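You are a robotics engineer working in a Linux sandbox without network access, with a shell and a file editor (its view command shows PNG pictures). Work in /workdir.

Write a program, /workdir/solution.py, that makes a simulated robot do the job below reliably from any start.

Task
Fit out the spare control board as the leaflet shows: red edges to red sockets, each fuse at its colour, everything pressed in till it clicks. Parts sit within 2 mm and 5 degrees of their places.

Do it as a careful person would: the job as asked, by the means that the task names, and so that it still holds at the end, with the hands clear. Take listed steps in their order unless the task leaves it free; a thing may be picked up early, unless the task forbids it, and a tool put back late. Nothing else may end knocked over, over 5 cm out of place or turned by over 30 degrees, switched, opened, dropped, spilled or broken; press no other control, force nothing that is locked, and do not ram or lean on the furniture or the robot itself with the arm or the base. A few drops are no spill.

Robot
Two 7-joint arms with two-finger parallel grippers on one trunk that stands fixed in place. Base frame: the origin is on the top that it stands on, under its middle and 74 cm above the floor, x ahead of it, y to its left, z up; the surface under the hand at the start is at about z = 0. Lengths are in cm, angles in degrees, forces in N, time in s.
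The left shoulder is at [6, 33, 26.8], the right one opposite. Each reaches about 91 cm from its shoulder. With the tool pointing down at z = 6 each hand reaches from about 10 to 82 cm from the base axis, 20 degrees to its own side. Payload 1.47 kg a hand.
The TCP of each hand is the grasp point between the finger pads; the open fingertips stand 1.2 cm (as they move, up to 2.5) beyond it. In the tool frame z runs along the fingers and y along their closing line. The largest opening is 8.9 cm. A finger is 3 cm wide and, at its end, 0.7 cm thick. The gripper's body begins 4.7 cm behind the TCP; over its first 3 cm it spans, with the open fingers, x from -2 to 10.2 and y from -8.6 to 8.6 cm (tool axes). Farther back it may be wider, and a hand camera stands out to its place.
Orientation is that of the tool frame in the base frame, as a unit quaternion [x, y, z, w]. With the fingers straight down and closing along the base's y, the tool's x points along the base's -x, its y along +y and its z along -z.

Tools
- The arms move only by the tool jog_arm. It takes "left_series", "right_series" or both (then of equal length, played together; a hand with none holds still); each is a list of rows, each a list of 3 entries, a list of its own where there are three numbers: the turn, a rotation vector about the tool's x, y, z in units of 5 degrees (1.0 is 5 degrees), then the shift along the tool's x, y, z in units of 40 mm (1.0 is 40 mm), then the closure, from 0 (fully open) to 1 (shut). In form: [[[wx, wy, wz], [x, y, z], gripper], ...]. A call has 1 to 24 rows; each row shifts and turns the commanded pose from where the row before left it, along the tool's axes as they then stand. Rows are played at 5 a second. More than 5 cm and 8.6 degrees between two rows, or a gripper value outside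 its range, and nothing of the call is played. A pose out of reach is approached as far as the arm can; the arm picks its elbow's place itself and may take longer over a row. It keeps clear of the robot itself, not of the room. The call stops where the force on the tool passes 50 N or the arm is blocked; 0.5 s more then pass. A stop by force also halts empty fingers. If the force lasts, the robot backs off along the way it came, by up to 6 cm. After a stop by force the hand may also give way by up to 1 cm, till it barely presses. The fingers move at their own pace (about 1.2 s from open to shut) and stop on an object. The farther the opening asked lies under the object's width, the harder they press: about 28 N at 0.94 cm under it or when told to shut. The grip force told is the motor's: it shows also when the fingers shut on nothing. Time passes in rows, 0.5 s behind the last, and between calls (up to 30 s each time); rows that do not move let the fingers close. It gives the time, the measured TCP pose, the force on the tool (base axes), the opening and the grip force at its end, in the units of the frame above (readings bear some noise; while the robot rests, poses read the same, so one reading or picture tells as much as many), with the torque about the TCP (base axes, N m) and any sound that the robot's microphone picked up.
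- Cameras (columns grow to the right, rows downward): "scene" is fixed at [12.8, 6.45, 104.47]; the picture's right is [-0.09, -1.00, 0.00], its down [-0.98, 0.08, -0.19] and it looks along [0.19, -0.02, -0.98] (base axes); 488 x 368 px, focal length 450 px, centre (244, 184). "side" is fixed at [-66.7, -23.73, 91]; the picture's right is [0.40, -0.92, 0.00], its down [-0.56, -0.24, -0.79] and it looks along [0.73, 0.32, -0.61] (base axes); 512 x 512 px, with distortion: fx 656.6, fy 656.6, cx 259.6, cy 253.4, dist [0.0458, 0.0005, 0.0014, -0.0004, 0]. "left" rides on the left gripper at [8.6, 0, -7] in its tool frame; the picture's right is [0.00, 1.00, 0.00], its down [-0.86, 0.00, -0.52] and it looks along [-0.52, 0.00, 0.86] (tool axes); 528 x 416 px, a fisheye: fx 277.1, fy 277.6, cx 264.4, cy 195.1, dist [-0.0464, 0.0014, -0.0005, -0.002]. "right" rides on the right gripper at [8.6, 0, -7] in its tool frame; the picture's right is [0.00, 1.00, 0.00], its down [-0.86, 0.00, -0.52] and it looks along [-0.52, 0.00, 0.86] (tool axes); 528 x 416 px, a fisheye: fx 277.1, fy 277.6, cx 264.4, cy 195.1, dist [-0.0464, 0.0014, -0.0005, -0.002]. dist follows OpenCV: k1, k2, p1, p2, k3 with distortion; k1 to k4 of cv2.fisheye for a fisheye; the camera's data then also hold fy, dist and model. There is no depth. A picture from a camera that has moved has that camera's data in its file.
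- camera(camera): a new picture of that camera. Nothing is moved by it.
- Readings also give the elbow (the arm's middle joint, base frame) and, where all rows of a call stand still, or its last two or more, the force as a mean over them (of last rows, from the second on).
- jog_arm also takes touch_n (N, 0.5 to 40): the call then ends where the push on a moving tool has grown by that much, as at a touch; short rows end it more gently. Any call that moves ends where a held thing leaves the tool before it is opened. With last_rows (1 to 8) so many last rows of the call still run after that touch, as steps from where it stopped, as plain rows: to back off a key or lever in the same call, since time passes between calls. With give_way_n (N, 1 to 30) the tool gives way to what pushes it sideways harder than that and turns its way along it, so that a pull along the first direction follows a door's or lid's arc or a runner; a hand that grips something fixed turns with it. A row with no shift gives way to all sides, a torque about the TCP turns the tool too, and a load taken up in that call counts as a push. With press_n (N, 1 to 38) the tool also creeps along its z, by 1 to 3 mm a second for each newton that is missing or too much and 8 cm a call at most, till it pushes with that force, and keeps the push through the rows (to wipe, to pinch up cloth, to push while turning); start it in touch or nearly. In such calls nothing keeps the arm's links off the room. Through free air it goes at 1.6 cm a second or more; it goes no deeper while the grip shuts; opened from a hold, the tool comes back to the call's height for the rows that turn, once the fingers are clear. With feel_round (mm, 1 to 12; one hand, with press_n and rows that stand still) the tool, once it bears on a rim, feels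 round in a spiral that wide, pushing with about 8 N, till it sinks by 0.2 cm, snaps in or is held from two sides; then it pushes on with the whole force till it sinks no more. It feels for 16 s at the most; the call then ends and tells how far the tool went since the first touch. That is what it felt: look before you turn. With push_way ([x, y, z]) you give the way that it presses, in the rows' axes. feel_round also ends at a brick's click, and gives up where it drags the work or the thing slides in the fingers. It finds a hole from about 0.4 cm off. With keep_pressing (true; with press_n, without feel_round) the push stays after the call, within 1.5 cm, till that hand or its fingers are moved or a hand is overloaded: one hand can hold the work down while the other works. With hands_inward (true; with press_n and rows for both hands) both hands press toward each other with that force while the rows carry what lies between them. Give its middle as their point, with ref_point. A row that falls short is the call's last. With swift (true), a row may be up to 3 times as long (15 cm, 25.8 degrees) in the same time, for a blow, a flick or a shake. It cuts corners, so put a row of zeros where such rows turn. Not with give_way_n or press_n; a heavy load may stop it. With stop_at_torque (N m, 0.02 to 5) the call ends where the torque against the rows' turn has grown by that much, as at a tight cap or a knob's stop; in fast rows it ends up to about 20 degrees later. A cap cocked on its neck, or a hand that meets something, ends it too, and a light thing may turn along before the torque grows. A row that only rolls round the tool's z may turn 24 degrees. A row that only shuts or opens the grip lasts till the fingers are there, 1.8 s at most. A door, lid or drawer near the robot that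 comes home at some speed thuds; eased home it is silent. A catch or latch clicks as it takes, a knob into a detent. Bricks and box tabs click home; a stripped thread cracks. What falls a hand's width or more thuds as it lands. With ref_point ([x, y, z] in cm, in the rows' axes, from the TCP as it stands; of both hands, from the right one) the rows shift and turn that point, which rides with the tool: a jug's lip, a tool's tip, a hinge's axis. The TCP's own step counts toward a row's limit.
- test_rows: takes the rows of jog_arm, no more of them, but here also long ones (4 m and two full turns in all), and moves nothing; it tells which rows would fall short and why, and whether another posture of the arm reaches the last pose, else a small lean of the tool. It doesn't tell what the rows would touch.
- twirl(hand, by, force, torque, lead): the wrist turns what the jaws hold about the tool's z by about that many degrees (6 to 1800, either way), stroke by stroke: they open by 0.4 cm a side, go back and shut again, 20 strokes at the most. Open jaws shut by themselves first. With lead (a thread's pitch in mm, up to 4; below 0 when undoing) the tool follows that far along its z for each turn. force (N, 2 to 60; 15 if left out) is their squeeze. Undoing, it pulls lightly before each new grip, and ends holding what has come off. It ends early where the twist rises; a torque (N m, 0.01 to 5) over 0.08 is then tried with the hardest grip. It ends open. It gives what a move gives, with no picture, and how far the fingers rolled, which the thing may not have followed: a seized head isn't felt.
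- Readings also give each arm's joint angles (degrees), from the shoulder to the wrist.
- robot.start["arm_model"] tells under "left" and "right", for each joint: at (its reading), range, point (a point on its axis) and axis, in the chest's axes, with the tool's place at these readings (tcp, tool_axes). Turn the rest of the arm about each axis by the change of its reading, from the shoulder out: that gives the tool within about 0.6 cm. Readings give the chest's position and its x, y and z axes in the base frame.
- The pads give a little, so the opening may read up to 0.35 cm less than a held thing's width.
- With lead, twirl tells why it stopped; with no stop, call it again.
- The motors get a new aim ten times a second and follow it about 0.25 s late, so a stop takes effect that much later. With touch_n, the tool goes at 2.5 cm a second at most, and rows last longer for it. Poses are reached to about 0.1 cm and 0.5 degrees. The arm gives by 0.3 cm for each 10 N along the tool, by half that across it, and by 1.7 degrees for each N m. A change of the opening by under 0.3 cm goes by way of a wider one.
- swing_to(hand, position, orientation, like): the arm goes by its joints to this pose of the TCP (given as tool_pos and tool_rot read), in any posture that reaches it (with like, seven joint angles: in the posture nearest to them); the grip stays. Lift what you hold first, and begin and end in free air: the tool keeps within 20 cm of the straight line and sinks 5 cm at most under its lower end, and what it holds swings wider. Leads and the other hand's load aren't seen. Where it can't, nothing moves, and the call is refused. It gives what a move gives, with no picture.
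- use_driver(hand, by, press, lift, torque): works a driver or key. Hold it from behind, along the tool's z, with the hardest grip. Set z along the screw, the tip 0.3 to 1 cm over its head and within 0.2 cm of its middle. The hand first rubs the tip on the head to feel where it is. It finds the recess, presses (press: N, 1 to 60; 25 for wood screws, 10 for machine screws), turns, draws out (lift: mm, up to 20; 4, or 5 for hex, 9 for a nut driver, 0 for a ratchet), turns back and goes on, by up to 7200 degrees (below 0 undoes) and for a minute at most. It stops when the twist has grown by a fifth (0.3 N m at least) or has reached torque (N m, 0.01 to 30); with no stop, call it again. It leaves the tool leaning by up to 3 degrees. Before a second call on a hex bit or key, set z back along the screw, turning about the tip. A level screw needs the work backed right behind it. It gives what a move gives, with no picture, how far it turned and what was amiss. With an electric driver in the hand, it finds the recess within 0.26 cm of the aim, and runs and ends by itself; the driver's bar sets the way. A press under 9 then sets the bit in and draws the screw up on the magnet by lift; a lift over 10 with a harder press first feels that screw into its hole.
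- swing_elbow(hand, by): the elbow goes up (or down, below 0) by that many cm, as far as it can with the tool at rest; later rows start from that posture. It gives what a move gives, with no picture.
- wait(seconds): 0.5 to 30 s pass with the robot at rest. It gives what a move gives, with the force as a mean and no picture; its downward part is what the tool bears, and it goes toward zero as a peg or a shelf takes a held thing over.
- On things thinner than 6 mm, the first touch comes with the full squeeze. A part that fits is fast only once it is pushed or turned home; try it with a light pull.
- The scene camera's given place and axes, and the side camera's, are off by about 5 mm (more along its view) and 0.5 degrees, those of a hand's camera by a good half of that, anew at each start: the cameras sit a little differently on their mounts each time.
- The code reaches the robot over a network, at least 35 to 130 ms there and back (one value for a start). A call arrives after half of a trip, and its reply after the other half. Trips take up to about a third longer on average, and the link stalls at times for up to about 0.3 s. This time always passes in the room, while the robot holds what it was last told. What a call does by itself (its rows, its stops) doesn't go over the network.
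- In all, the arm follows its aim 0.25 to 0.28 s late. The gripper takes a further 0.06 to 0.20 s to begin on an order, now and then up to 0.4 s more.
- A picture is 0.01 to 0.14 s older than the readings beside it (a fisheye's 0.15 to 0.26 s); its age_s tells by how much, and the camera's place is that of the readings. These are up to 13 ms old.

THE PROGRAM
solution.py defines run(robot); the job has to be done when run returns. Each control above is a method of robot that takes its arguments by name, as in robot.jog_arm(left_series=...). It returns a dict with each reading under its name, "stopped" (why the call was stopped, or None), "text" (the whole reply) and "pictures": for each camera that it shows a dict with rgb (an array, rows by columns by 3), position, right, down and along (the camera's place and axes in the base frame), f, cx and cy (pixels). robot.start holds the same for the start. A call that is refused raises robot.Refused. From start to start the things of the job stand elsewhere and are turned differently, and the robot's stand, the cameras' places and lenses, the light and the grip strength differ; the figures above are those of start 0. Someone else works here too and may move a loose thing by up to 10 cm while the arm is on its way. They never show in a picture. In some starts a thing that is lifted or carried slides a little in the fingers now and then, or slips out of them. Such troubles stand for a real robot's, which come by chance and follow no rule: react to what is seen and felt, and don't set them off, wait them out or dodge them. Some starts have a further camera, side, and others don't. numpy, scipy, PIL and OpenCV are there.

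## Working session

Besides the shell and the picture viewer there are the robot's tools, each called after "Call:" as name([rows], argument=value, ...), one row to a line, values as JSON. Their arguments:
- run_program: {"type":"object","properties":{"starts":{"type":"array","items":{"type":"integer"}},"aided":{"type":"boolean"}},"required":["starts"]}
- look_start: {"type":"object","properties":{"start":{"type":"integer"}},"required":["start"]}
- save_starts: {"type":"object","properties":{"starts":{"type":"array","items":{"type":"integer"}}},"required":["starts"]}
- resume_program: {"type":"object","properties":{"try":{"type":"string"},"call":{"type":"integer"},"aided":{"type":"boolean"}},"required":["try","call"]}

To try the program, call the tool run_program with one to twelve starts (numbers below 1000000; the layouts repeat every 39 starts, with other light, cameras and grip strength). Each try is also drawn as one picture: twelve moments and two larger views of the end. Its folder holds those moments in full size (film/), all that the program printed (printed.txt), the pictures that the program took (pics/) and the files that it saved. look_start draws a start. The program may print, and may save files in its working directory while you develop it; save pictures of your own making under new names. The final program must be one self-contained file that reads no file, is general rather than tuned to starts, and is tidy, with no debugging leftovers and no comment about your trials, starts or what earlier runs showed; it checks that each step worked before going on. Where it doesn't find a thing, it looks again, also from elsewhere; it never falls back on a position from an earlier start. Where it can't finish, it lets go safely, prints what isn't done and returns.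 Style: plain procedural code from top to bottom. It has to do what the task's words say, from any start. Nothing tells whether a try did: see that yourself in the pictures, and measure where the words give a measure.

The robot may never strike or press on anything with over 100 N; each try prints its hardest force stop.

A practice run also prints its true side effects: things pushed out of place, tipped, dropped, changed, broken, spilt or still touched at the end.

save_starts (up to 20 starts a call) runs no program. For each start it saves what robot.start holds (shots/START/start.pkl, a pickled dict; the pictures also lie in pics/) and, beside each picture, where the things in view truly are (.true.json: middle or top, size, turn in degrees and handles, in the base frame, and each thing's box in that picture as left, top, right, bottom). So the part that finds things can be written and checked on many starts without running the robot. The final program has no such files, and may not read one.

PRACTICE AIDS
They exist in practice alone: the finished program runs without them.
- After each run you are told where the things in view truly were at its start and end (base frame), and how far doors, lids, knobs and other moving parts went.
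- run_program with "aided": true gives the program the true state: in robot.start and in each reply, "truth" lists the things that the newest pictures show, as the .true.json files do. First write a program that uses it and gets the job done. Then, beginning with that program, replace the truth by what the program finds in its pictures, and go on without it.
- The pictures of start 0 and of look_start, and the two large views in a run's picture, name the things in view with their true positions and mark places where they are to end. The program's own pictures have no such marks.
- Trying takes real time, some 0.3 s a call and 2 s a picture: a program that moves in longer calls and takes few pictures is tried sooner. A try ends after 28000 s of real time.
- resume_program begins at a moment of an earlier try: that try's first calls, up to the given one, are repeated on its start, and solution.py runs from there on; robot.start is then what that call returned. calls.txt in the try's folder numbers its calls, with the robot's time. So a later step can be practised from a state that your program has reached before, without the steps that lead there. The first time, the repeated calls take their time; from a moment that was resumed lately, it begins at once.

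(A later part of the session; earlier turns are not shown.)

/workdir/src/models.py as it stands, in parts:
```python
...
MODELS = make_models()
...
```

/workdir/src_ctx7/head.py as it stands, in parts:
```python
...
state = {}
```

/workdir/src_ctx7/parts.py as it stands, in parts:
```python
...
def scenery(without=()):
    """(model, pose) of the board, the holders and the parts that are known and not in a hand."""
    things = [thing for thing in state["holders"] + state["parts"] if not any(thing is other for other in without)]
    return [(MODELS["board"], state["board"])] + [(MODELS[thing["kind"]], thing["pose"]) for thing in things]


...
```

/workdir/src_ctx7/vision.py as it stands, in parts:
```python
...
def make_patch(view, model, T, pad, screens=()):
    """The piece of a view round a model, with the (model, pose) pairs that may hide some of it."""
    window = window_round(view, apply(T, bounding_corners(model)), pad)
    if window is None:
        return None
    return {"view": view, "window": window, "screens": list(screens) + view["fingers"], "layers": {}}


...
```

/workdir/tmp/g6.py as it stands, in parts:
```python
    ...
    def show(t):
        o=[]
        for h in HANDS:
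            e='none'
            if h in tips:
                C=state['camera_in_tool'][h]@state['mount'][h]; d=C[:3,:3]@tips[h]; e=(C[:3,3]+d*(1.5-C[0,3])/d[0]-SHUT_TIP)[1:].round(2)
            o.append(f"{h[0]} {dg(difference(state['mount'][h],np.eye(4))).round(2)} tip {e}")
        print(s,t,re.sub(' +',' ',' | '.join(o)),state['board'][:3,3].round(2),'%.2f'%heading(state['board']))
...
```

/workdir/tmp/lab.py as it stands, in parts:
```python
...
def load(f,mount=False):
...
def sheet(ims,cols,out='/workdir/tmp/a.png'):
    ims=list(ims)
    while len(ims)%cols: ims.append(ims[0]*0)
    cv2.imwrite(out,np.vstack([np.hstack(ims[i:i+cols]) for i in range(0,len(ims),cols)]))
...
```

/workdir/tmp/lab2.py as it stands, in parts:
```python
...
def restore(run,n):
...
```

```bash
cd /workdir && cp -r src src_ctx8 && cat tmp/ed.py tmp/p1.py tmp/sm.py tmp/lab2.py tmp/c.sh tmp/lg.py tmp/cp.py; ls runs | tail -8; ls runs/023* | head -20
```

```text
def sub(f,a,b,n=1):
    s=open(f'/workdir/src/{f}.py').read(); assert s.count(a)>=1,(f,a); open(f'/workdir/src/{f}.py','w').write(s.replace(a,b) if n==0 else s.replace(a,b,n))
def redef(f,name,text):
    import re
    s=open(f'/workdir/src/{f}.py').read(); m=re.search(r'^def %s\(.*?(?=^\S|\Z)'%name,s,re.S|re.M); assert m,name
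    open(f'/workdir/src/{f}.py','w').write(s[:m.start()]+(text.strip('\n')+'\n\n\n' if text else '')+s[m.end():])
exec(open('/workdir/tmp/lab.py').read())
def world(s):
    st=begin(s); th=TRUTH[s]; L=next((t for t in th if t['name']=='leaflet'),None)
    if L is None: return False
    yaw=min((-90,-135),key=lambda y:abs((L['yaw']-y+45)%90-45))
    state['board']=frame(turn('z',yaw),L['centre'])@frame(None,[0,-30.9,-L['centre'][2]])
    state.update(active='left',setbacks=0,tried=[],hints=[],tool={h:tool_pose(h) for h in HANDS})
    LF=state['board']@frame(None,[0,30.9,0]); globals()['find_leaflet']=lambda v:LF; note_room([])
    fz=list(FUSES.values())
    state['holders']=[dict(kind=t['name'],pose=frame(turn('z',t['yaw']),np.array(t['centre'])*[1,1,0])) for t in th if t['name'].endswith('holder')][:2]
    for t in th:
        k=t['name']
        if k=='blade fuse':
            if not fz: continue
            k=fz.pop()
        if k not in GRIPS: continue
        rot=turn('z',t['yaw'])@turn('x' if 'fuse' in k or s%2 else 'y',t['tilt']*(1 if s%3 else -1))
        T=frame(rot,np.array(t['centre'])-rot@middle_of(MODELS[k]))
        state['parts'].append(dict(kind=k,pose=settled(k,T),seated=False,tilt=t['tilt']))
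    clear_map(); state['map']['weight']+=1; note_obstacles()
    state['parking']={h:choose_parking(h) for h in HANDS}
    return True
def desc(part,m):
    if m is None: return 'None'
    ln=lambda T:round(np.degrees(np.arccos(-T[2,2])))*(1 if T[2,0]>0 else -1)
    ds=lambda m:f"{m['hand'][0]} {m['cost']:.1f} g{m['axis']} b{m['bite']:.2f} {apply(m['tool'],[0,0,finger_tip(m['width'])]).round(1)}"
    if 'taker' in m: return f"HAND {ds(m)} ln {ln(part['pose']@m['tool'])} | {ds(m['taker'])} ln {ln(m['taker']['goal']@m['taker']['tool'])} meet {apply(inverse(state['board']),m['meeting'][:3,3]).round()} {ln(m['meeting']@m['tool'])} {ln(m['meeting']@m['taker']['tool'])}"
    return f"{'FIT' if m['fitting'] else 'down'} {ds(m)} ln {ln(part['pose']@m['tool'])}>{ln(m['goal']@m['tool'])}"
if len(sys.argv)>1 and sys.argv[0].endswith('p1.py'):
  for s in map(int,sys.argv[1:]):
    if not world(s): continue
    print('start',s)
    for kind,place,rim in STEPS:
        c=[p for p in loose_parts() if p['kind']==kind]
        if not c: continue
        part=c[0]
        for i in range(3):
            t=time.time(); part2,m=plan_move(part,place)
            if m is None or 'taker' in m or not m['fitting'] or m['cost']>3:
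                print(re.sub(r' +',' ',f"{s} {kind} {part['tilt']} {apply(inverse(state['board']),centre_of(part)).round()[:2]} {desc(part,m)} {time.time()-t:.0f}s"),flush=True)
            if m is None: forget(part); break
            m=m.get('taker',m); part['pose']=m['goal']
            if m['fitting']: part['seated']=True; break
import sys,re,glob
# one line per attempt
for d in sorted(glob.glob('/workdir/runs/'+sys.argv[1]+'_start*'),key=lambda d:int(d.split('start')[1])):
    if len(sys.argv)>2 and d.split('start')[1] not in sys.argv[2:]: continue
    L=open(d+'/log.txt').read().splitlines(); out=[]; cur=None
    for i,l in enumerate(L):
        if l.startswith('PLAN'):
            m=re.match(r'PLAN (\w+) (\w+).*?(None|HAND|FIT|down) ?(\w)?',l); cur=f"{i}:{m[1][:4]} {m[3][0]}{m[4] or ''} "; out.append(cur)
        elif not out: continue
        elif 'over seat' in l: out[-1]+='o'
        elif 'HEARD' in l: out[-1]+={'snap':'!','pop':'(pop)'}.get(l.split('HEARD ')[1].split()[0],'('+l.split('HEARD ')[1].split()[0]+')')
        elif l.startswith('SEATED'): out[-1]+='S'
        elif 'refit' in l and 'bad' in l: out[-1]+='b'
        elif 'identify' in l: out[-1]+='I' if 'GOOD' in l else 'i'
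        elif l.startswith('MOVED') and '-69.0' not in l: out[-1]+='M'
        elif l.startswith('REFUSED'): out[-1]+='R'
        elif 'Traceback' in l: out[-1]+='CRASH'
        if 'left the tool' in l and out: out[-1]+='(slip)'
    out=[re.sub(r'(.)\1{3,}',lambda m:f'{m[1]}x{len(m[0])}',o) for o in out]
    out=[re.sub(r'[iI]{5,}',lambda m:f'[{len(m[0])}id]',o) for o in out]
    print(d.split('/')[-1],' | '.join(out))
exec(open('/workdir/tmp/lab.py').read())
def pics(run):
    return [f for f in sorted(glob.glob(f'/workdir/runs/{run}/pics/*.png'),key=lambda f:int(os.path.basename(f).split('_')[0])) if not os.path.basename(f).startswith('000')]
def restore(run,n):
    d=pickle.load(open(f'/workdir/runs/{run}/v{n:03d}.pkl','rb')); s=int(run.split('start')[1])
    if state.get('run')!=run:
        f=f'/workdir/runs/{run}/start.pkl'
        if os.path.exists(f):
            state.clear(); state.update(readings=pickle.load(open(f,'rb')),random=np.random.default_rng(0),sightings={h:[] for h in HANDS},fingertips={}); state['arms']={h:read_arm_model(h) for h in HANDS}
        else: begin(s)
        state.update(run=run,active='left',setbacks=0,tried=[],hints=[])
    state.update({k:v for k,v in d['state'].items() if v is not None}); state['readings'].update(d['readings'])
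    state['tool']={h:tool_pose(h) for h in HANDS}
    pic=dict(d['pic'],rgb=cv2.imread(pics(run)[n-1])[:,:,::-1].copy())
    if state.get('board') is not None: note_obstacles()
    return make_view(d['cam'],pic)
def closest(hand,q,other=None):
    arm=state['arms'][hand]; c=arm_balls(hand,q)[0]; r=arm['radii']; L=arm['links']; out={}
    def g(a,ra,b,rb): 
        d=np.linalg.norm(a[:,None]-b[None],axis=-1)-ra[:,None]-rb[None]; return round(d.min(),1)
    out['trunk']=g(c,r,TRUNK_BALLS[:,:3],TRUNK_BALLS[:,3]); o=state['arms'][other_hand(hand)]['column']; out['ocol']=g(c,r,o[:,:3],o[:,3])
    o=arm['column']; out['col']=g(c[L>=4],r[L>=4],o[:,:3],o[:,3])
    for n,(a,b) in dict(l1=(L==1,L>=4),l2=(L==2,L>=5),l34=((L==3)|(L==4),L==6)).items(): out[n]=g(c[a],r[a],c[b],r[b])
    out['wall']=[round((box_distance(c,[w])-r).min(),1) for w in state['walls']]
    return out,tool_frames(hand,q)[0][:3,3].round(1)
def restate(run,n):
    d=pickle.load(open(f'/workdir/runs/{run}/v{n:03d}.pkl','rb'))
    state.clear(); state.update(readings=pickle.load(open(f'/workdir/runs/{run}/start.pkl','rb')),random=np.random.default_rng(0),sightings={h:[] for h in HANDS},fingertips={}); state['arms']={h:read_arm_model(h) for h in HANDS}
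    state.update(run=run,active=d['cam'],setbacks=0,tried=[],hints=[])
    state.update({k:v for k,v in d['state'].items() if v is not None}); state['readings'].update(d['readings'])
    state['tool']={h:tool_pose(h) for h in HANDS}
    clear_map(); state['map']['weight']+=1; note_obstacles()
def put(hand,q): state['readings'][hand+'_joint angles']=list(q); state['tool'][hand]=tool_frames(hand,q)[0]
python /workdir/tmp/lg.py $@ | grep -v "refit.*GOOD" | grep -v -E "identify|over seat|REFUSED" | sed -E 's/ (fi|lead|g) -?[0-9.]+//g; s/ up \[[^]]*\]//; s/tool off//; s/ jog / /; s/ cost / /g; s/it sank and bears again, or is held from two sides/sank/' | cut -c1-${W:-170}
import sys,re
run=sys.argv[1]; pat=sys.argv[2] if len(sys.argv)>2 else ''; n=int(sys.argv[3]) if len(sys.argv)>3 else 60; full=len(sys.argv)>4
L=open(f'/workdir/runs/{run}/log.txt').read().splitlines()
if pat.isdigit(): i0=int(pat)
else: i0=next((i for i,l in enumerate(L) if re.search(pat,l)),0)
k=0
for i,l in enumerate(L[i0:],i0):
    if l.startswith('MOVED') and '-69.0' in l: continue
    if not full and (re.match(r' +(swi|jog) ',l) and 'HEARD' not in l and 'STOP' not in l or re.match(r' +pic',l)): continue
    l=re.sub(r' +',' ',l).replace('[ ','[').replace(' ]',']'); l=re.sub(r'stopped in row \d+ \(\w+ hand\): ','',l); l=re.sub(r' real \d+','',l); l=re.sub(r'(?<![\d])0\.',r'.',l)
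    print(i,l[:200]); k+=1
    if k>=n: break
# cp.py run:n[:kind] ... : crop round a part (or the fingertips) with the scenery's outline
exec(open('/workdir/tmp/lab2.py').read())
ims=[]; R=int(os.environ.get('R',80))
for a in sys.argv[1:]:
    run,n,*k=a.split(':'); n=int(n); v=restore(run,n)
    p=apply(v['tool'],[0,0,3.0])
    if k: p=apply(state['board'],[float(x) for x in k[0].split(',')])
    c=np.clip(project(v['lens'],apply(inverse(v['camera']),p)).astype(int),R,[528-R,416-R])
    im=cv2.imread(pics(run)[n-1])[c[1]-R:c[1]+R,c[0]-R:c[0]+R]
    im=cv2.resize(im,(400,400),interpolation=cv2.INTER_CUBIC); cv2.putText(im,run[9:]+':'+str(n),(5,20),0,.7,(0,0,255),2); ims.append(im)
sheet(ims,3)
023_start21
023_start26
023_start30
023_start35
023_start37
024_start37
025_start37
026_start37
runs/023_start10:
calls.txt
film
film.png
log.txt
pics
printed.txt
solution.py
start.pkl
swings.pkl
v001.pkl
v002.pkl
v003.pkl
v004.pkl
v005.pkl
v006.pkl
v007.pkl
v008.pkl
v009.pkl
v010.pkl
```

```bash
cd /workdir && python tmp/sm.py 023; df -h /workdir | tail -1; cat tmp/lab.py | head -40
```

```text
023_start10 63:axis Fr oo!SI | 104:axis Fl oo!SIIIi | 154:axis Hr oo!S | 213:axis Fr oo!(pop)oo!S[5id] | 293:extr Fl bIi | 310:extr Fl oo!SIi | 350:red Hr oo!SI | 414:blue Fr oo!S | 455:yell Hr oo!SI | 516:term Fl oo!SI | 556:radi Fr ox6iIiI(thud)(slip)I | 752:radi Fr RRoo!S | 795:host Fr ooo!S | 843:fan Fl oo!S
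023_start11 70:axis Fl oo!SI | 115:axis Fl oo!SI | 155:axis Fl oo!SI | 195:axis Fl oo!SIIi | 237:extr Fl RRRoo!(pop)II!SIi | 308:red Hl oo!SI | 374:blue Hr oo!S | 429:yell dl II | 463:host dl  | 485:yell dr  | 508:yell Hr oo!S | 562:term Fr oo!SI | 611:radi Fr ooo!S | 659:host Fl oo!S | 694:fan Fl oo!S
023_start12 69:axis Fr oo!SI | 112:axis Fr oo!SI | 155:axis Hr II | 189:axis dl  | 210:axis Fl oo!SI | 250:axis Fl ox4!(pop)o!(pop)o!S[12id] | 449:extr dl Rx5 | 483:extr dl  | 505:extr Fl Roo | 546:extr Fl oo!S | 579:red Fl Ii | 607:red dr  | 631:red Hl oo!S | 689:blue dl  | 714:blue Hl Roo!S | 768:yell Hl (slip)II | 810:yell Hl Roo!S | 867:term Fl RRoo!S | 909:radi Fl oo!S | 943:host Fr oo!S | 980:fan Fr  | 1012:fan Fr  | 1042:fan Fr o | 1077:fan Fr oo!S
023_start21 59:axis Hr oo!SI | 116:axis Fl oo!SI | 156:axis Fl oo!SI | 195:axis Hl oo!SIx4i | 267:extr Fr oo!SIiI | 314:red dr  | 338:red Hr oo!S | 396:blue Hr oo!S | 451:yell dl  | 474:yell Hl (thud)(slip)II | 514:yell dr  | 539:yell Hl oo!S | 595:term Fr oo!SI | 636:radi Fl oo!S | 674:host dl  | 696:host Fl bI | 722:host Fl bI | 743:host Fl bI | 764:host Fl ox5!S | 834:fan Fl oo!S
023_start26 62:axis Hr oo!SI | 121:axis Fl oo!SI | 159:axis Fl oo!SI | 198:axis Fl oo!SiIII | 246:extr Fl oo!SIi | 285:red Hl RRRoo!SI | 356:blue Hr oo!S | 408:yell Hr oo!SI | 469:term Fl oo!SI | 514:radi Fl oo!S | 548:host Fl bI | 574:host Fl ox6!S | 658:fan N I | 668:fan Fl bix8Iix4IiiI | 744:fan N ix5I | 763:fan N ix7I | 783:fan N ix11I | 822:fan N iII | 833:fan N I | 842:fan N ix4I | 859:fan N iIix5I | 879:fan N ix7I | 906:fan N iIIix5II | 934:fan N iiI | 945:fan N ix4I | 963:fan N [7id]x4[5id] | 1036:fan N I | 1045:fan N I | 1054:fan N [10id] | 1082:fan N Iix7I | 1109:fan N ix8I | 1136:fan N 
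023_start30 63:axis Fr oo!SI | 107:axis Fl oo!SI | 151:axis Fl oo!SI | 190:axis Hr oo!SiIII | 265:extr Fl oo!SIi | 306:red Hr oo!SI | 372:blue Hl oo!S | 426:yell Hr Roo!SI | 487:term Fl oo!S | 520:radi Fl oo!S | 556:host Fr bI | 579:host Fr bI | 600:host Fr bI | 621:host Fr bI | 645:host Fr bI | 671:host Fr bI | 690:host Fr ox4!S | 748:fan Fl oo!S
023_start35 53:axis Fr oo!SI | 93:axis Fl oo!SI | 138:axis Fl oo!SI | 178:axis Fl oo!SIIi | 218:extr Fr oo!SIi | 263:red dl  | 289:red Hl RRoo!SI | 354:blue Hl oo!SI | 421:yell Hl RRoo!SI | 491:term Fr oo!SI | 535:radi Fr ox5Rx4
023_start37 59:axis Hr RRoo!SIIi | 127:axis Fl oo!SI | 165:axis Fl oo!SI | 204:axis Fl oo!SIx4 | 251:extr Hl oo!S | 311:red Hr Roo!SI | 377:blue dl  | 398:blue dl  | 420:blue Hl Roo!S | 474:yell Hl oo!SI | 538:term Fr oo!SII | 586:radi Fr oo!(pop)[5id]MMMiMIx4MIIiMIMMiMIMIi
/dev/vda        252G  2.7G   79G   4% /
import os; os.environ['OMP_NUM_THREADS']=os.environ['OPENBLAS_NUM_THREADS']='1'
import sys,glob,pickle,time,json,re
for f in 'head geom models arm motion vision views search parts grasp plan finding job'.split():
    if os.path.exists(f'/workdir/src/{f}.py'): exec(compile(open(f'/workdir/src/{f}.py').read(),f,'exec'))
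cv2.setNumThreads(1)
np.set_printoptions(precision=3,suppress=True,linewidth=200)
def trace(*a): pass
def deg(d): return np.r_[d[:3],np.degrees(d[3:])]
TRUTH=pickle.load(open('/workdir/tmp/truth.pkl','rb'))
def begin(s):
    st=pickle.load(open(f'/workdir/shots/{s%39 if not os.path.exists(f"/workdir/shots/{s}") else s}/start.pkl','rb')); state.clear()
    state.update(readings=dict(st),random=np.random.default_rng(0),mount={h:np.eye(4) for h in HANDS},held={h:None for h in HANDS},sightings={h:[] for h in HANDS},fingertips={},parts=[],holders=[])
    state['arms']={h:read_arm_model(h) for h in HANDS}
    state['camera_in_tool']={h:inverse(tool_pose(h))@camera_frame(st['pictures'][h]) for h in HANDS}
    return st
def load(f,mount=False):
    d=pickle.load(open(f,'rb')); c=d['cam']
    state['readings'][c+'_finger_gap']=d['gap']
    if 'readings' in d: state['readings'].update(d['readings'])
    else:
        for h in HANDS: state['readings'][h+'_joint angles']=[0,0,0,0,0,0,0]
    if mount: state['mount']=d['mount']
    state['camera_in_tool']=d['cit']
    v=make_view(c,d['pic']); v['file']=f; v['d']=d; return v
def show(model,T,patch,size=None):
    r=compare(model,T,patch,FINE,False) if patch else None
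    if r is None: return (np.zeros((size,size*2,3),np.uint8))
    im=patch_layer(patch,1,2)[0]
    syn=blur((r['cover']@r['colours']+(1-r['cover'].sum(2))[...,None]*r['behind']).astype(np.float32),.62)*r['mask']
    o=np.hstack([im,syn])
    o=(np.clip(o,0,1)**.8*255).astype(np.uint8)[:,:,::-1]
    if size:
        k=size/max(im.shape[:2]); o=cv2.resize(o,None,fx=k,fy=k,interpolation=cv2.INTER_CUBIC)[:size,:2*size]
        o=cv2.copyMakeBorder(o,0,size-o.shape[0],0,2*size-o.shape[1],0)
    return o
def sheet(ims,cols,out='/workdir/tmp/a.png'):
    ims=list(ims)
    while len(ims)%cols: ims.append(ims[0]*0)
    cv2.imwrite(out,np.vstack([np.hstack(ims[i:i+cols]) for i in range(0,len(ims),cols)]))
def u8(a): return (np.clip(a if a.ndim==3 else np.dstack([a]*3),0,1)*255).astype(np.uint8)[:,:,::-1].copy()
```

```bash
cd /workdir && sh tmp/c.sh 023_start30 556 45; echo ------; sh tmp/c.sh 023_start26 548 60
```

```text
556 PLAN host module [-3.25 -18.19 1.04] [err -10,3,4 tilt 0/0] FIT right 2.62 grip 1,0 bite .59 tip [. -1.02 2.14] lean 35 -> 35 to [-3.9 -2.6 1.8]
565  refit host module [-3.26 -18.21 1.04] [err -12,0,5 tilt 1/0] moved [-.01 -.02 .01 -1.75 -.8 -.27] sh -.10 hue .90 bad
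579 PLAN host module [-3.25 -18.19 1.05] [err -10,2,6 tilt 1/0] FIT right 2.39 grip 1,0 bite .59 tip [. -1.02 2.13] lean 35 -> 35 to [-3.9 -2.6 1.8]
585  refit host module [-3.26 -18.25 1.06] [err -11,-4,6 tilt 2/0] moved [-.04 -.02 .01 -1.91 -1.13 -.29] sh -.14 hue .90 bad
600 PLAN host module [-3.24 -18.19 1.08] [err -9,2,8 tilt 0/0] FIT right 2.67 grip 1,0 bite .60 tip [. -1.02 2.12] lean 35 -> 35 to [-3.9 -2.6 1.8]
606  refit host module [-3.28 -18.23 1.05] [err -13,-2,5 tilt 2/0] moved [-.03 .01 -.03 -1.82 -.55 -.52] sh -.09 hue .90 bad
621 PLAN host module [-3.28 -18.2 1.04] [err -13,2,4 tilt 1/0] FIT right 2.74 grip 1,0 bite .58 tip [. -1.02 2.15] lean 35 -> 35 to [-3.9 -2.6 1.8]
627  refit host module [-3.26 -18.26 1.06] [err -11,-5,6 tilt 2/0] moved [-.06 -.06 .02 -2.15 -.37 -.21] sh -.24 hue .90 bad
645 PLAN host module [-3.2 -18.17 1.04] [err -5,4,4 tilt 0/0] FIT right 3.77 grip 1,0 bite .59 tip [. -1.12 2.33] lean 45 -> 45 to [-3.9 -2.6 1.8]
656  refit host module [-3.24 -18.24 1.17] [err -9,-3,17 tilt 1/0] moved [-.01 -.01 .09 -.1 .52 -.2] sh .43 hue .89 bad
671 PLAN host module [-3.24 -18.21 1.06] [err -9,1,7 tilt 0/0] FIT right 2.38 grip 1,0 bite .60 tip [. -1.02 2.13] lean 35 -> 35 to [-3.9 -2.6 1.8]
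677  refit host module [-3.25 -18.24 1.06] [err -11,-3,6 tilt 1/0] moved [-.02 -.01 -. -1.45 -.75 .03] sh -.15 hue .90 bad
690 PLAN host module [-3.23 -18.2 1.05] [err -8,2,5 tilt 0/0] FIT right 4.28 grip 1,0 bite .57 tip [. -1.13 2.35] lean 45 -> 45 to [-3.9 -2.6 1.8]
701  at grasp  [.09 .03 -.07 -.29 -.27 .1]
707  held change [.05 .08 -.04 -.25 -.11 .19] slid .07 sh .64 hue .54 GOOD was [err -6,-1,21 tilt 0/2] now [err -13,-2,27 tilt 0/2]
711  held change [.03 .04 -.02 -1.02 .49 -1.01] slid .01 sh .63 hue .52 GOOD was [err -6,-3,20 tilt 0/2] now [err -8,-4,23 tilt 2/2]
714  at grasp  [.01 .05 .81 .06 -.04 -.21]
715  r t 965.2 [-3.9 -2.02 6.43] lean 45 gap 3.39 F [-1.0, -.5, .6] STOP touch
716  pushed  [. .07 .67 .05 . -.1]
718  pushed  [.01 .07 .37 -.18 .36 1.36]
723  held change [.02 .01 -.02 -.33 -.49 -.14] slid .01 sh .63 hue .54 GOOD was [err -12,-4,27 tilt 0/1] now [err -12,-5,30 tilt 1/1]
726  at grasp  [.04 -.03 .82 -.07 .08 -.21]
727  r t 989.5 [-3.92 -1.86 6.49] lean 46 gap 3.39 F [-1.0, .7, 1.1] STOP touch
728  pushed  [.02 .05 .78 -.28 -.07 -.28]
730  pushed  [.01 .05 .5 -.48 .61 2.54]
735  held change [.09 -.01 .05 -.64 2.59 1.14] slid .07 sh .57 hue .49 GOOD was [err -11,-2,30 tilt 0/2] now [err -10,-7,33 tilt 3/2]
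------
548 PLAN host module [18.59 13.46 1.13] [err -11,2,9 tilt 1/0] FIT left .49 grip 1,0 bite .75 tip [. .04 1.35] lean 1 -> 0 to [-3.9 -2.6 1.8]
556  refit host module [18.67 13.44 1.08] [err -3,-1,5 tilt 1/0] moved [-.01 -. -. .6 -.48 -.1] sh .70 hue .89 bad
574 PLAN host module [18.6 13.48 1.08] [err -10,4,4 tilt 1/0] FIT left .52 grip 1,0 bite .76 tip [. -.02 1.34] lean 1 -> 0 to [-3.9 -2.6 1.8]
584  at grasp  [-.01 .05 .03 .04 -.11 -.11]
591  held change [. .03 . .55 .08 .89] slid .09 sh .41 hue .86 bad was [err -3,2,1 tilt 0/1] now [err -7,2,1 tilt 1/1]
595  held change [-.18 . -.01 -.17 -4.64 .94] slid .09 sh .49 hue .86 bad was [err -6,-2,8 tilt 0/2] now [err -6,8,9 tilt 5/2]
598  at grasp  [.03 -.03 .74 .42 .15 .37]
599  l t 798.4 [-3.77 -2.38 6.1] lean 4 gap 3.38 F [.3, -.7, -1.6] STOP touch
600  pushed  [.05 .07 .51 .53 .2 .37]
602  pushed  [.03 .1 .31 .17 .17 .37]
607  held change [.18 -.01 -. .07 4.41 .21] slid .04 sh .52 hue .86 bad was [err -8,3,8 tilt 0/5] now [err -7,-7,9 tilt 4/5]
610  at grasp  [.02 .03 .69 -.13 -.28 .1]
611  l t 822.3 [-3.84 -2.38 6.25] lean 0 gap 3.38 F [.0, .7, -.3] STOP touch
612  pushed  [-.01 .07 .67 -.07 -.13 .1]
613  l t 828.0 [-4.12 -2.1 5.59] lean 0 gap 3.38 F [.7, -.3, .8] STOP sank
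614  pushed  [-.3 .35 .01 -.23 -.33 -.73]
618  held change [-.06 . -.01 .21 -.66 -.09] slid .10 sh .49 hue .86 bad was [err 0,-4,2 tilt 0/1] now [err -1,0,4 tilt 1/1]
621  at grasp  [.01 . .74 .26 .15 .43]
622  l t 834.9 [-3.77 -2.65 6.08] lean 1 gap 3.38 F [.2, -.4, -.6] STOP touch
623  pushed  [.03 .07 .51 .26 .15 -.19]
625  pushed  [. .09 .28 .83 .28 .07]
630  held change [. -.01 -.01 .21 -.26 .05] slid .06 sh .50 hue .86 bad was [err -6,5,3 tilt 0/1] now [err -5,5,4 tilt 0/1]
635  at grasp  [.04 -.04 .72 -.1 -.08 -.22]
636  l t 861.2 [-3.79 -2.56 6.06] lean 1 gap 3.38 F [-.6, -.4, .3] STOP touch
637  pushed  [.07 .01 .51 -.05 -.19 -.22]
639  pushed  [.06 .04 .31 -.39 -.35 -3.55]
644  held change [.04 -.01 -.01 .25 .51 -.17] slid .03 sh .51 hue .86 GOOD was [err -11,2,5 tilt 1/2] now [err -10,-1,6 tilt 1/2]
648  at grasp  [.01 -. .74 .25 .03 .04]
649  l t 886.8 [-3.77 -2.56 6.14] lean 1 gap 3.38 F [-.1, .8, .1] STOP touch
650  pushed  [-.02 -.02 .6 .14 -.02 -.06]
651  l t 894.1 [-3.84 -2.54 5.57] lean 1 gap 3.38 F [.3, -.4, 1.6] STOP sank HEARD snap
652  pushed  [-.1 .01 .03 -.02 -.84 -1.55]
656 SEATED? host module [-3.78 -2.58 2.9] [err 1,-2,9 tilt 3/0] sh .69 hue .90 GOOD
657  off seat .12 .05 3.1
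658 PLAN fan bridge [.82 14.24 2.] [err -5,1,-2 tilt 0/0] None
668 PLAN fan bridge [.82 14.22 2.02] [err -6,0,-1 tilt 0/0] FIT left 1.48 grip 1,1 bite .95 tip [-.02 . 2.04] lean 1 -> 1 to [-1.5 2.5 1.58]
673  refit fan bridge [.62 13.99 2.01] moved [-.03 .31 -.01 .2 .18 9.63] sh -4.58 hue .86 bad
```

```bash
cd /workdir && grep -n "pic" runs/023_start30/log.txt | awk -F: '$1>550 && $1<715' | tr '\n' ' '; echo; grep -n "pic" runs/023_start26/log.txt | awk -F: '$1>540 && $1<660' | tr '\n' ' '; echo;  grep -n "pic" runs/023_start21/log.txt | awk -F: '$1>690 && $1<830' | tr '\n' ' '
```

```text
554:  pic 100 left 565:  pic 101 right 570:  pic 102 right 572:  pic 103 right 575:  pic 104 right 577:  pic 105 right 585:  pic 106 right 590:  pic 107 right 592:  pic 108 right 594:  pic 109 right 596:  pic 110 right 598:  pic 111 right 606:  pic 112 right 611:  pic 113 right 613:  pic 114 right 615:  pic 115 right 617:  pic 116 right 619:  pic 117 right 627:  pic 118 right 632:  pic 119 right 639:  pic 120 left 641:  pic 121 left 643:  pic 122 left 653:  pic 123 right 656:  pic 124 right 661:  pic 125 right 663:  pic 126 right 665:  pic 127 right 667:  pic 128 right 669:  pic 129 right 677:  pic 130 right 682:  pic 131 right 684:  pic 132 right 686:  pic 133 right 688:  pic 134 right 696:  pic 135 right 699:  pic 136 right 707:  pic 137 right 711:  pic 138 right 
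546:  pic 101 left 553:  pic 102 left 556:  pic 103 left 561:  pic 104 left 566:  pic 105 left 570:  pic 106 left 572:  pic 107 left 579:  pic 108 left 582:  pic 109 left 591:  pic 110 left 595:  pic 111 left 607:  pic 112 left 618:  pic 113 left 630:  pic 114 left 644:  pic 115 left 656:  pic 116 left 
691:  pic 122 left 701:  pic 123 left 704:  pic 124 left 709:  pic 125 left 714:  pic 126 left 718:  pic 127 left 720:  pic 128 left 727:  pic 129 left 730:  pic 130 left 735:  pic 131 left 737:  pic 132 left 739:  pic 133 left 741:  pic 134 left 748:  pic 135 left 751:  pic 136 left 756:  pic 137 left 758:  pic 138 left 760:  pic 139 left 762:  pic 140 left 769:  pic 141 left 772:  pic 142 left 781:  pic 143 left 785:  pic 144 left 798:  pic 145 left 809:  pic 146 left 821:  pic 147 left 
```

```bash
cd /workdir && cat > tmp/h1.py <<'EOF'
exec(open('/workdir/tmp/lab2.py').read())
ims=[]
for a in sys.argv[1:]:
    run,n=a.split(':'); v=restore('023_start'+run,int(n))
    held=[p for p in state['held'].values() if p]
    if held: part=held[0]; T=v['tool']@part['in_hand']
    else:
        part=[p for p in state['parts'] if p['kind']=='host module'][0]; T=part['pose']
    m=MODELS['host module']
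    patch=make_patch(v,m,T,8,scenery([part]))
    ims.append(show(m,T,patch,400))
sheet(ims,2)
EOF
python tmp/h1.py 30:101 30:138 26:103 26:111 21:124 21:144
```

```text
(no output)
```

View /workdir/tmp/a.png

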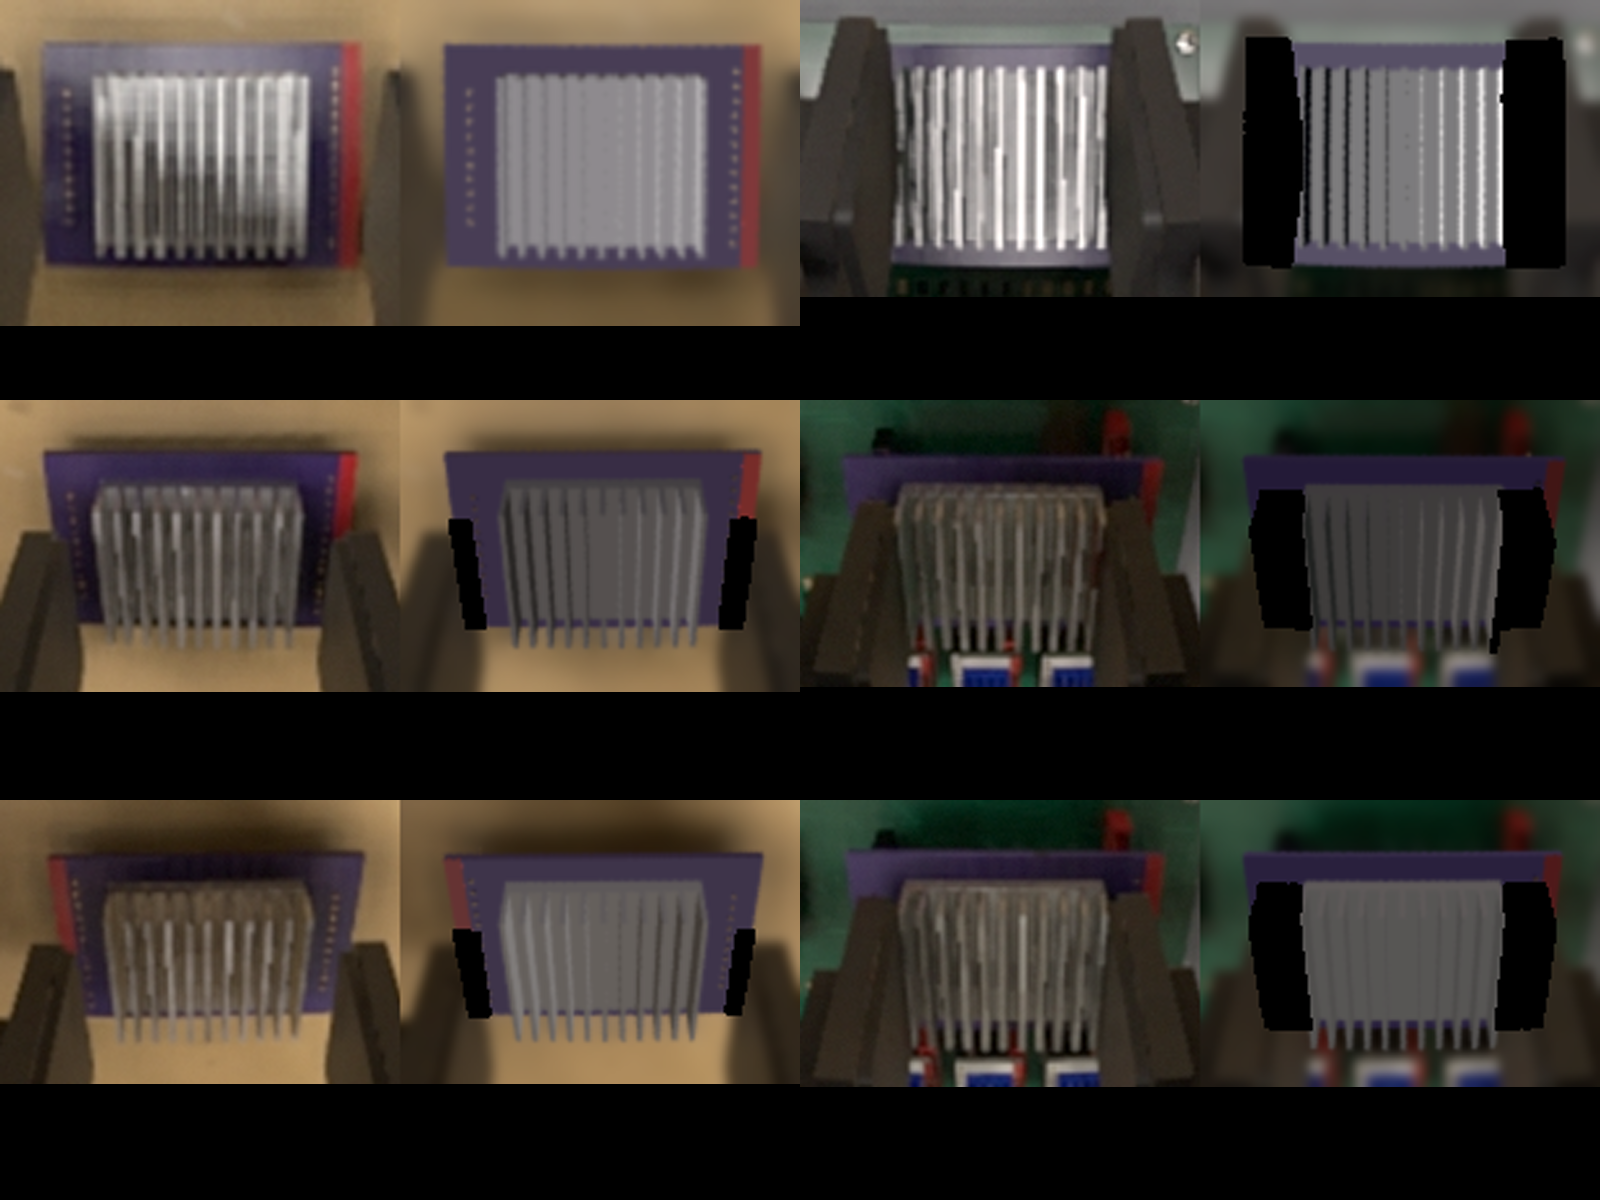

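```bash
cd /workdir && cat tmp/fin.py; for r in 019 020 021 023; do python tmp/fin.py $r; done 2>&1 | cut -c1-220; grep -h "host" runs/023_start26/printed.txt | head; python - <<'EOF'
import pickle
T=pickle.load(open('/workdir/tmp/truth.pkl','rb'))
print([t for t in T[0] if t['name'] in('host module','radio module')])
EOF
```

```text
import sys,re,glob,numpy as np
P=[(x,2.5,2.9) for x in (-5.7,-3.6,-1.5,.6,2.7)]+[(6.2,y,2.655) for y in(-.8,-2.4,-4)]+[(6.3,2.7,2.695),(1.7,-2.6,2.51),(-3.9,-2.6,2.85),(-1.5,2.5,3.57)]
P=np.array(P)
for d in sorted(glob.glob('/workdir/runs/'+sys.argv[1]+'_start*'),key=lambda d:int(d.split('start')[1])):
    R={}; pushed=[]
    for l in open(d+'/log.txt'):
        if l.startswith('PLAN'): pushed=[]
        if 'pushed tool' in l: pushed.append([float(x) for x in l.split('[')[1].split()[:3]])
        m=re.match(r'SEATED\? (\w+) \w+ \[(.*?)\].*err (-?\d+),(-?\d+),(-?\d+) tilt \d+/(\d+)',l)
        if m:
            t=np.array(m[2].split(),float)-np.array([m[3],m[4],m[5]],float)/100
            i=11 if m[1]=='fan' else np.linalg.norm(P[:11]-t,axis=1).argmin(); R[i]=(t-P[i],m[6],pushed[-2:])
    off=np.median([R[i][0] for i in R if i in(0,1,2,3,4,8,9,10)],0)
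    print(d.split('start')[1],' '.join('%d:%d,%d,%d%s'%(i,*np.round(100*(R[i][0]-off)),'/'+R[i][1] if int(R[i][1])>1 else '')+('f' if R[i][2] and R[i][2][0][2]>.3 else '') for i in sorted(R)))
numpy/_core/fromnumeric.py:3860: RuntimeWarning: Mean of empty slice.
  return _methods._mean(a, axis=axis, dtype=dtype,
numpy/_core/_methods.py:144: RuntimeWarning: invalid value encountered in scalar divide
  ret = ret.dtype.type(ret / rcount)
0 
7 
numpy/_core/fromnumeric.py:3860: RuntimeWarning: Mean of empty slice.
  return _methods._mean(a, axis=axis, dtype=dtype,
numpy/_core/_methods.py:144: RuntimeWarning: invalid value encountered in scalar divide
  ret = ret.dtype.type(ret / rcount)
0 
2 
5 
7 
12 
14 
19 
36 
2 0:3,-2,-1f 1:6,-2,0 2:0,6,0 3:-5,0,0 4:-3,0,0f 5:-5,0,-4f 6:-5,3,-4f 7:-4,8,-4f 8:-2,2,1 9:0,1,0f 10:9,-1,6f 11:0,6,13f
5 0:-4,1,0 1:-2,1,0 2:1,-1,0 3:2,-1,0 4:4,-2,1 5:-7,3,-4f 6:0,-1,-6f 7:-7,-3,-6f 8:5,-1,0 9:-3,7,0f 10:-1,1,-5f 11:0,-1,14
7 0:0,1,-1 1:0,1,0 2:20,0,10f 3:0,0,0 4:0,-1,0 5:9,-1,-5f 6:-2,-2,4/4f 7:-12,-2,-5f 8:0,-1,1 9:-1,-1,-1f 10:-2,1,5f 11:0,1,13
12 0:0,-1,0f 1:0,0,0 2:0,0,0 3:20,1,10f 4:-20,11,9f 5:-9,1,-5f 6:-10,1,4f 7:11,1,-6f 8:0,1,-1 9:1,0,8/4f 10:1,0,-5f 11:0,0,13
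14 0:-4,-1,0f 1:-2,0,0 2:0,0,0 3:2,1,0 4:4,1,0 5:-5,6,-5f 6:2,4,-5f 7:-5,1,-5f 8:5,3,1 9:0,-6,-1f 10:0,0,-5f 11:0,0,13f
19 0:0,2,0 1:0,2,0 2:0,0,0 3:0,-1,0 4:-1,0,-1 5:-12,-3,-6f 6:-13,-3,-6f 7:-3,-3,4/2f 8:0,-2,0 9:-2,0,-2f 10:-2,2,-6f 11:0,2,13
28 0:-1,-1,0 1:0,-1,1 2:-1,0,0 3:0,0,1 4:19,11,10 5:10,3,-6f 6:11,2,4f 7:12,2,4/2f 8:-1,3,0f 9:1,11,-1f 10:1,-1,-5f 11:-1,0,13
36 0:-19,-1,7 1:-3,-1,-1f 2:-2,-1,-1 3:2,0,-1f 4:16,0,10f 5:-8,5,-5f 6:-7,-5,-5f 7:-7,-1,-5f 8:3,2,1 9:5,1,-1/2f 10:-2,1,3f 11:-2,-1,12f
10 0:0,-1,0 1:0,-1,0 2:0,-1,0 3:0,1,0f 4:0,1,0 5:11,2,-6f 6:-8,2,5/2f 7:12,2,-6f 8:0,2,2f 9:1,11,0f 10:1,-1,5/2f 11:0,0,14
11 0:-6,-1,0 1:-3,0,0 2:-2,-1,0 3:2,-1,0 4:4,0,0 5:-8,5,-6f 6:0,2,-6f 7:8,-1,-6f 8:4,1,0 9:5,0,8/4 10:-2,0,4/4f 11:-2,0,13
12 0:0,-2,0 1:0,-1,0 2:0,0,-1 3:0,0,0 4:0,0,0 5:-10,0,-5f 6:-9,-1,4f 7:0,0,-5f 8:0,0,1 9:0,9,-1/2f 10:1,10,-5f 11:0,-1,13
21 0:-4,2,0 1:-1,0,0 2:1,0,0 3:3,-2,0 4:5,-3,0 5:-7,0,-4f 6:-1,-2,-5f 7:6,-5,6/3f 8:5,-3,2f 9:-3,6,-1/2f 10:-2,1,5f 11:1,-1,13
26 0:-5,-2,0 1:-4,-1,0 2:-2,-1,0 3:2,0,0 4:2,0,0 5:-7,7,-4f 6:1,5,-6f 7:1,9,-4f 8:4,4,2 9:-2,8,9/2f 10:8,6,-5f
30 0:1,0,0 1:0,0,0 2:1,0,0 3:0,1,0 4:-1,0,1 5:10,1,-4f 6:-10,1,-4f 7:1,0,-4f 8:0,1,2 9:1,1,10/4f 10:0,0,-5f 11:0,-1,13
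35 0:3,4,0 1:6,2,0 2:0,8,0 3:-5,-2,0 4:-2,-3,0 5:-1,0,-5f 6:-8,-3,-6f 7:-11,2,-6f 8:0,-4,1
37 0:0,-2,-1 1:0,-2,-1 2:0,0,0 3:0,0,0 4:0,1,0 5:11,3,-6f 6:-7,3,-4 7:-6,3,-6f 8:0,3,1
[{'name': 'host module', 'centre': [37.6, -0.4, 1.0], 'size': [5.5, 4.0, 2.1], 'yaw': 65.0, 'tilt': 0, 'foot_top_z': [0.0, 2.1], 'box': [341, 279, 374, 301]}, {'name': 'radio module', 'centre': [19.8, 25.8, 0.7], 'size': [2.1, 2.8, 1.4], 'yaw': 1.0, 'tilt': 0, 'foot_top_z': [0.0, 1.4], 'box': [199, 304, 216, 316]}]
```

```bash
cd /workdir && for r in 016 017 018 019 020 021; do python tmp/sm.py $r 2>/dev/null | while read l; do echo "$l" | grep -o -E "^[0-9_a-z]+|(radi|host|fan) [^|]*" | tr '\n' ' '; echo; done; done | cut -c1-200
```

```text
016_start7 
017_start7 
018_start7 
019_start0 host Fl !(pop)!(pop)!(pop)!(pop)!(pop)!(pop)!(pop)!(pop)!(pop)! 
019_start7 host Fr !(pop)!(pop)!(pop)!(pop)!(pop)![13id]  radi Fl !(pop)!(pop)!(pop)!(pop)  fan Fl !(pop)!(pop)!(pop)!(pop)!(pop)!(pop)!(pop)!(pop)!(pop)!(pop)!(pop)!I  
020_start0 radi Fl oo!S  host Fl oo!S  fan Fl oo!S 
020_start2 
020_start5 
020_start7 
020_start12 radi Fr oo!S  host Fr (slip)I  host Fr   host Fr   host dr   host Fr   host Fr   host dr bI  host dr bI  host dl   host Fr   host Fr (slip)I  host dr b 
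020_start14 
020_start19 
020_start36 
021_start2 radi Fr oo!S  host Fr ooo!S  fan Fr oo!S 
021_start5 radi Fl ooo!S  host Fl oo!S  fan Fl oo!S 
021_start7 radi Fr ox4  radi Fr ooo!S  host Fr oo!S  fan Fl oo!S 
021_start12 radi Fr oo!S  host Fr oo!S  fan Fr   fan Fr   fan Fr   fan Fr oo!S 
021_start14 radi Fr oo!S  host Fl oo!S  fan Fl (slip)iiI  fan Fl oo!S 
021_start19 radi Fl oo!S  host Fr oo!S  fan Fl oo!S 
021_start28 radi Fr oo!S  host Fr oo!S  fan Fl oo!S 
021_start36 radi Fl I  radi Fl I  radi Fr I  radi Fr ooo!S  host Fr oo!S  fan Fl oo!S 
```

```bash
cd /workdir && for r in 021 023; do for d in runs/${r}_start*; do grep -h -E "^PLAN (host|radio).*FIT" $d/log.txt | tail -n 20 | sed -E 's/PLAN (\w+).*FIT (\w+) cost ([0-9.]+) grip ([0-9],[0-9]) bite ([0-9.]+) tip (\[[^]]*\]) lean (.*) to.*/\1 \4 b\5 \7/' | uniq | tail -4 | tr '\n' ';'; echo " $d"; done; done; for s in 2 5 7 12 14 19 28 36; do grep -A60 "^PLAN host" runs/021_start$s/log.txt | grep -E "pushed|held change|SEATED" | head -5 | sed -E 's/ +/ /g; s/ (fi|lead|g) -?[0-9.]+//g' | cut -c1-150; echo; done
```

```text
radio 0,0 b0.18 10 -> 54;host 1,0 b0.58 -34 -> -35; runs/021_start12
radio 0,1 b0.63 -5 -> -5;host 1,1 b0.61 -26 -> -25; runs/021_start14
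radio 0,1 b0.64 6 -> 6;host 1,1 b0.71 -5 -> -5; runs/021_start19
radio 0,1 b0.56 -15 -> -15;host 1,0 b0.71 -5 -> -5; runs/021_start2
radio 0,1 b0.67 1 -> 0;host 1,1 b0.77 0 -> 0; runs/021_start28
radio 0,0 b0.29 -20 -> 5;radio 0,0 b0.26 -1 -> 5;radio 0,0 b0.27 -5 -> -4;host 1,1 b0.65 -15 -> -15; runs/021_start36
radio 0,1 b0.72 -4 -> -5;host 1,1 b0.75 7 -> -1; runs/021_start5
radio 0,1 b0.58 15 -> 15;radio 0,1 b0.72 -5 -> -6;host 1,0 b0.71 5 -> 5; runs/021_start7
radio 0,0 b0.39 -14 -> -15;radio 0,0 b0.29 37 -> -5;host 1,0 b0.75 -7 -> 0; runs/023_start10
radio 0,0 b0.24 26 -> -3;host 1,0 b0.72 -5 -> -5; runs/023_start11
radio 0,0 b0.20 -8 -> 35;host 1,0 b0.58 -35 -> -35; runs/023_start12
radio 0,0 b0.21 -15 -> -15;host 1,0 b0.71 -5 -> -5;host 1,0 b0.72 5 -> 5; runs/023_start21
radio 0,0 b0.22 -22 -> -15;host 1,0 b0.75 1 -> 0;host 1,0 b0.76 1 -> 0; runs/023_start26
host 1,0 b0.58 35 -> 35;host 1,0 b0.59 45 -> 45;host 1,0 b0.60 35 -> 35;host 1,0 b0.57 45 -> 45; runs/023_start30
radio 0,0 b0.39 -15 -> -15; runs/023_start35
radio 0,0 b0.23 46 -> 6; runs/023_start37
 held change [ 0.04 -0.09 0.03 -1.01 -0.14 -0.84] slid 0.13 sh 0.79 hue 0.87 GOOD was [err 5,6,3 tilt 0/1] now [err -6,10,0 tilt 1/1]
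 held change [-0.01 -0.02 0.01 -0.09 0.13 -0.64] slid 0.02 sh 0.77 hue 0.87 GOOD was [err -9,9,1 tilt 0/2] now [err -10,8,0 tilt 0/2]
 pushed tool off [-0.06 0.03 0.51 0.16 0.17 -0.04]
 pushed tool off [ 0.1 -0.21 0.26 2.06 1.93 0.27]
 held change [-0. 0. 0. -0.11 0.07 -0.1 ] slid 0.02 sh 0.79 hue 0.87 GOOD was [err -2,13,-1 tilt 0/2] now [err -2,12,-2 tilt 0/2]

 held change [0.06 0.02 0.01 0.24 0.36 0.16] slid 0.03 sh 0.82 hue 0.88 bad was [err 8,-2,19 tilt 0/0] now [err 13,-4,18 tilt 0/0]
 held change [-0. 0. 0. -0. -0.04 -0.02] slid 0.00 sh 0.83 hue 0.88 bad was [err 13,-8,13 tilt 0/0] now [err 13,-8,12 tilt 0/0]
 pushed tool off [ 0.07 0.02 0.51 -0.04 -0.16 0.06]
 pushed tool off [ 0.1 0.06 0.07 0.2 0.11 -0.35]
SEATED? host module [-3.91 -2.54 2.85] up [-0.01 0. 1. ] [err 4,0,7 tilt 1/0] sh 0.76 hue 0.89 GOOD

 held change [-0.01 0.05 -0. 0.24 0.29 0.33] slid 0.02 sh 0.57 hue 0.86 GOOD was [err -4,-2,-3 tilt 0/1] now [err -9,-1,-3 tilt 0/1]
 held change [ 0.03 0.02 -0.03 0.36 0.17 0.7 ] slid 0.05 sh 0.57 hue 0.86 GOOD was [err -9,3,1 tilt 0/1] now [err -11,0,4 tilt 0/1]
 pushed tool off [ 0.05 0.03 0.52 -0.2 -0.01 0.01]
 pushed tool off [-0.02 0.09 0.03 -0.9 -0.66 -1.91]
SEATED? host module [-3.91 -2.51 2.87] up [-0.04 -0.01 1. ] [err -1,7,-1 tilt 3/1] sh 0.72 hue 0.90 GOOD

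 held change [-0.01 0.01 -0.01 -0.27 -0.39 0.22] slid 0.07 sh 0.82 hue 0.32 GOOD was [err -3,5,-4 tilt 0/1] now [err -2,6,-2 tilt 1/1]
 held change [ 0.02 -0. 0. 0.1 0.72 0.14] slid 0.03 sh 0.62 hue 0.12 GOOD was [err -3,-2,-2 tilt 0/0] now [err -3,-2,-4 tilt 1/0]
 pushed tool off [-0.03 -0.02 0.54 -0.08 -0.1 0.31]
 pushed tool off [-0.01 -0.1 0.01 -0.33 0.18 0.82]
SEATED? host module [-3.89 -2.64 2.81] up [-0.01 -0.01 1. ] [err 2,0,0 tilt 1/0] sh 0.70 hue 0.89 GOOD

 held change [-0.1 0.01 0.03 -0.19 0.98 0.22] slid 0.07 sh 0.90 hue 0.89 bad was [err 15,5,0 tilt 0/0] now [err 3,5,1 tilt 1/0]
 held change [ 0.02 -0. -0.01 0.03 -1.33 0.11] slid 0.01 sh 0.88 hue 0.89 bad was [err 1,2,1 tilt 0/1] now [err 6,2,1 tilt 2/1]
 pushed tool off [-0.05 0.06 0.53 0.12 0.15 0.3 ]
 pushed tool off [-0.01 -0.02 0.03 0.3 0.55 -1.38]
SEATED? host module [-3.79 -2.61 2.85] up [-0.01 0. 1. ] [err 12,1,7 tilt 1/0] sh 0.88 hue 0.89 GOOD

 held change [ 0.04 0. -0.01 0.11 -0.6 -0.11] slid 0.04 sh 0.89 hue 0.88 bad was [err -14,-4,-6 tilt 1/1] now [err -9,-4,-5 tilt 0/1]
 held change [ 0. 0.01 -0. 0.11 0.08 0.04] slid 0.01 sh 0.90 hue 0.88 bad was [err -8,-12,-1 tilt 0/1] now [err -8,-13,-1 tilt 0/1]
 pushed tool off [ 0.03 -0.02 0.43 0.05 0.12 0.26]
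 pushed tool off [ 0.03 -0. -0.08 0.52 0.44 -0.24]
SEATED? host module [-3.82 -2.66 2.85] up [0. 0.01 1. ] [err 4,-8,8 tilt 1/0] sh 0.74 hue 0.89 GOOD

 held change [-0.07 -0.03 -0. -0.78 -0.42 -0.19] slid 0.03 sh 0.77 hue 0.85 GOOD was [err -2,2,-3 tilt 0/0] now [err 4,-3,-3 tilt 1/0]
 held change [-0. -0.01 0. -0.1 -0.06 -0.08] slid 0.00 sh 0.67 hue 0.85 GOOD was [err 4,-3,-2 tilt 0/1] now [err 4,-4,-3 tilt 0/1]
 pushed tool off [-0.07 0. 0.53 0.01 -0.13 -0.03]
 pushed tool off [-0.09 0. 0. -0.07 -0.2 0.62]
SEATED? host module [-3.88 -2.55 2.85] up [0. 0.02 1. ] [err 5,5,3 tilt 1/0] sh 0.58 hue 0.88 GOOD

 held change [-0.05 0.05 0. -0.11 -0.31 0.39] slid 0.05 sh 0.79 hue 0.86 GOOD was [err -3,-7,6 tilt 0/1] now [err 1,-3,7 tilt 0/1]
 held change [ 0. 0.01 -0.01 -0.21 -0.02 -0.15] slid 0.01 sh 0.84 hue 0.86 GOOD was [err -2,0,1 tilt 0/0] now [err -3,1,1 tilt 0/0]
 pushed tool off [ 0.02 -0.03 0.53 -0.15 -0.24 -0.2 ]
 pushed tool off [ 0.04 0. 0.03 -0.13 -0.24 -0.35]
SEATED? host module [-3.97 -2.65 2.85] up [0.03 0. 1. ] [err 2,-2,-2 tilt 2/1] sh 0.73 hue 0.85 GOOD
```

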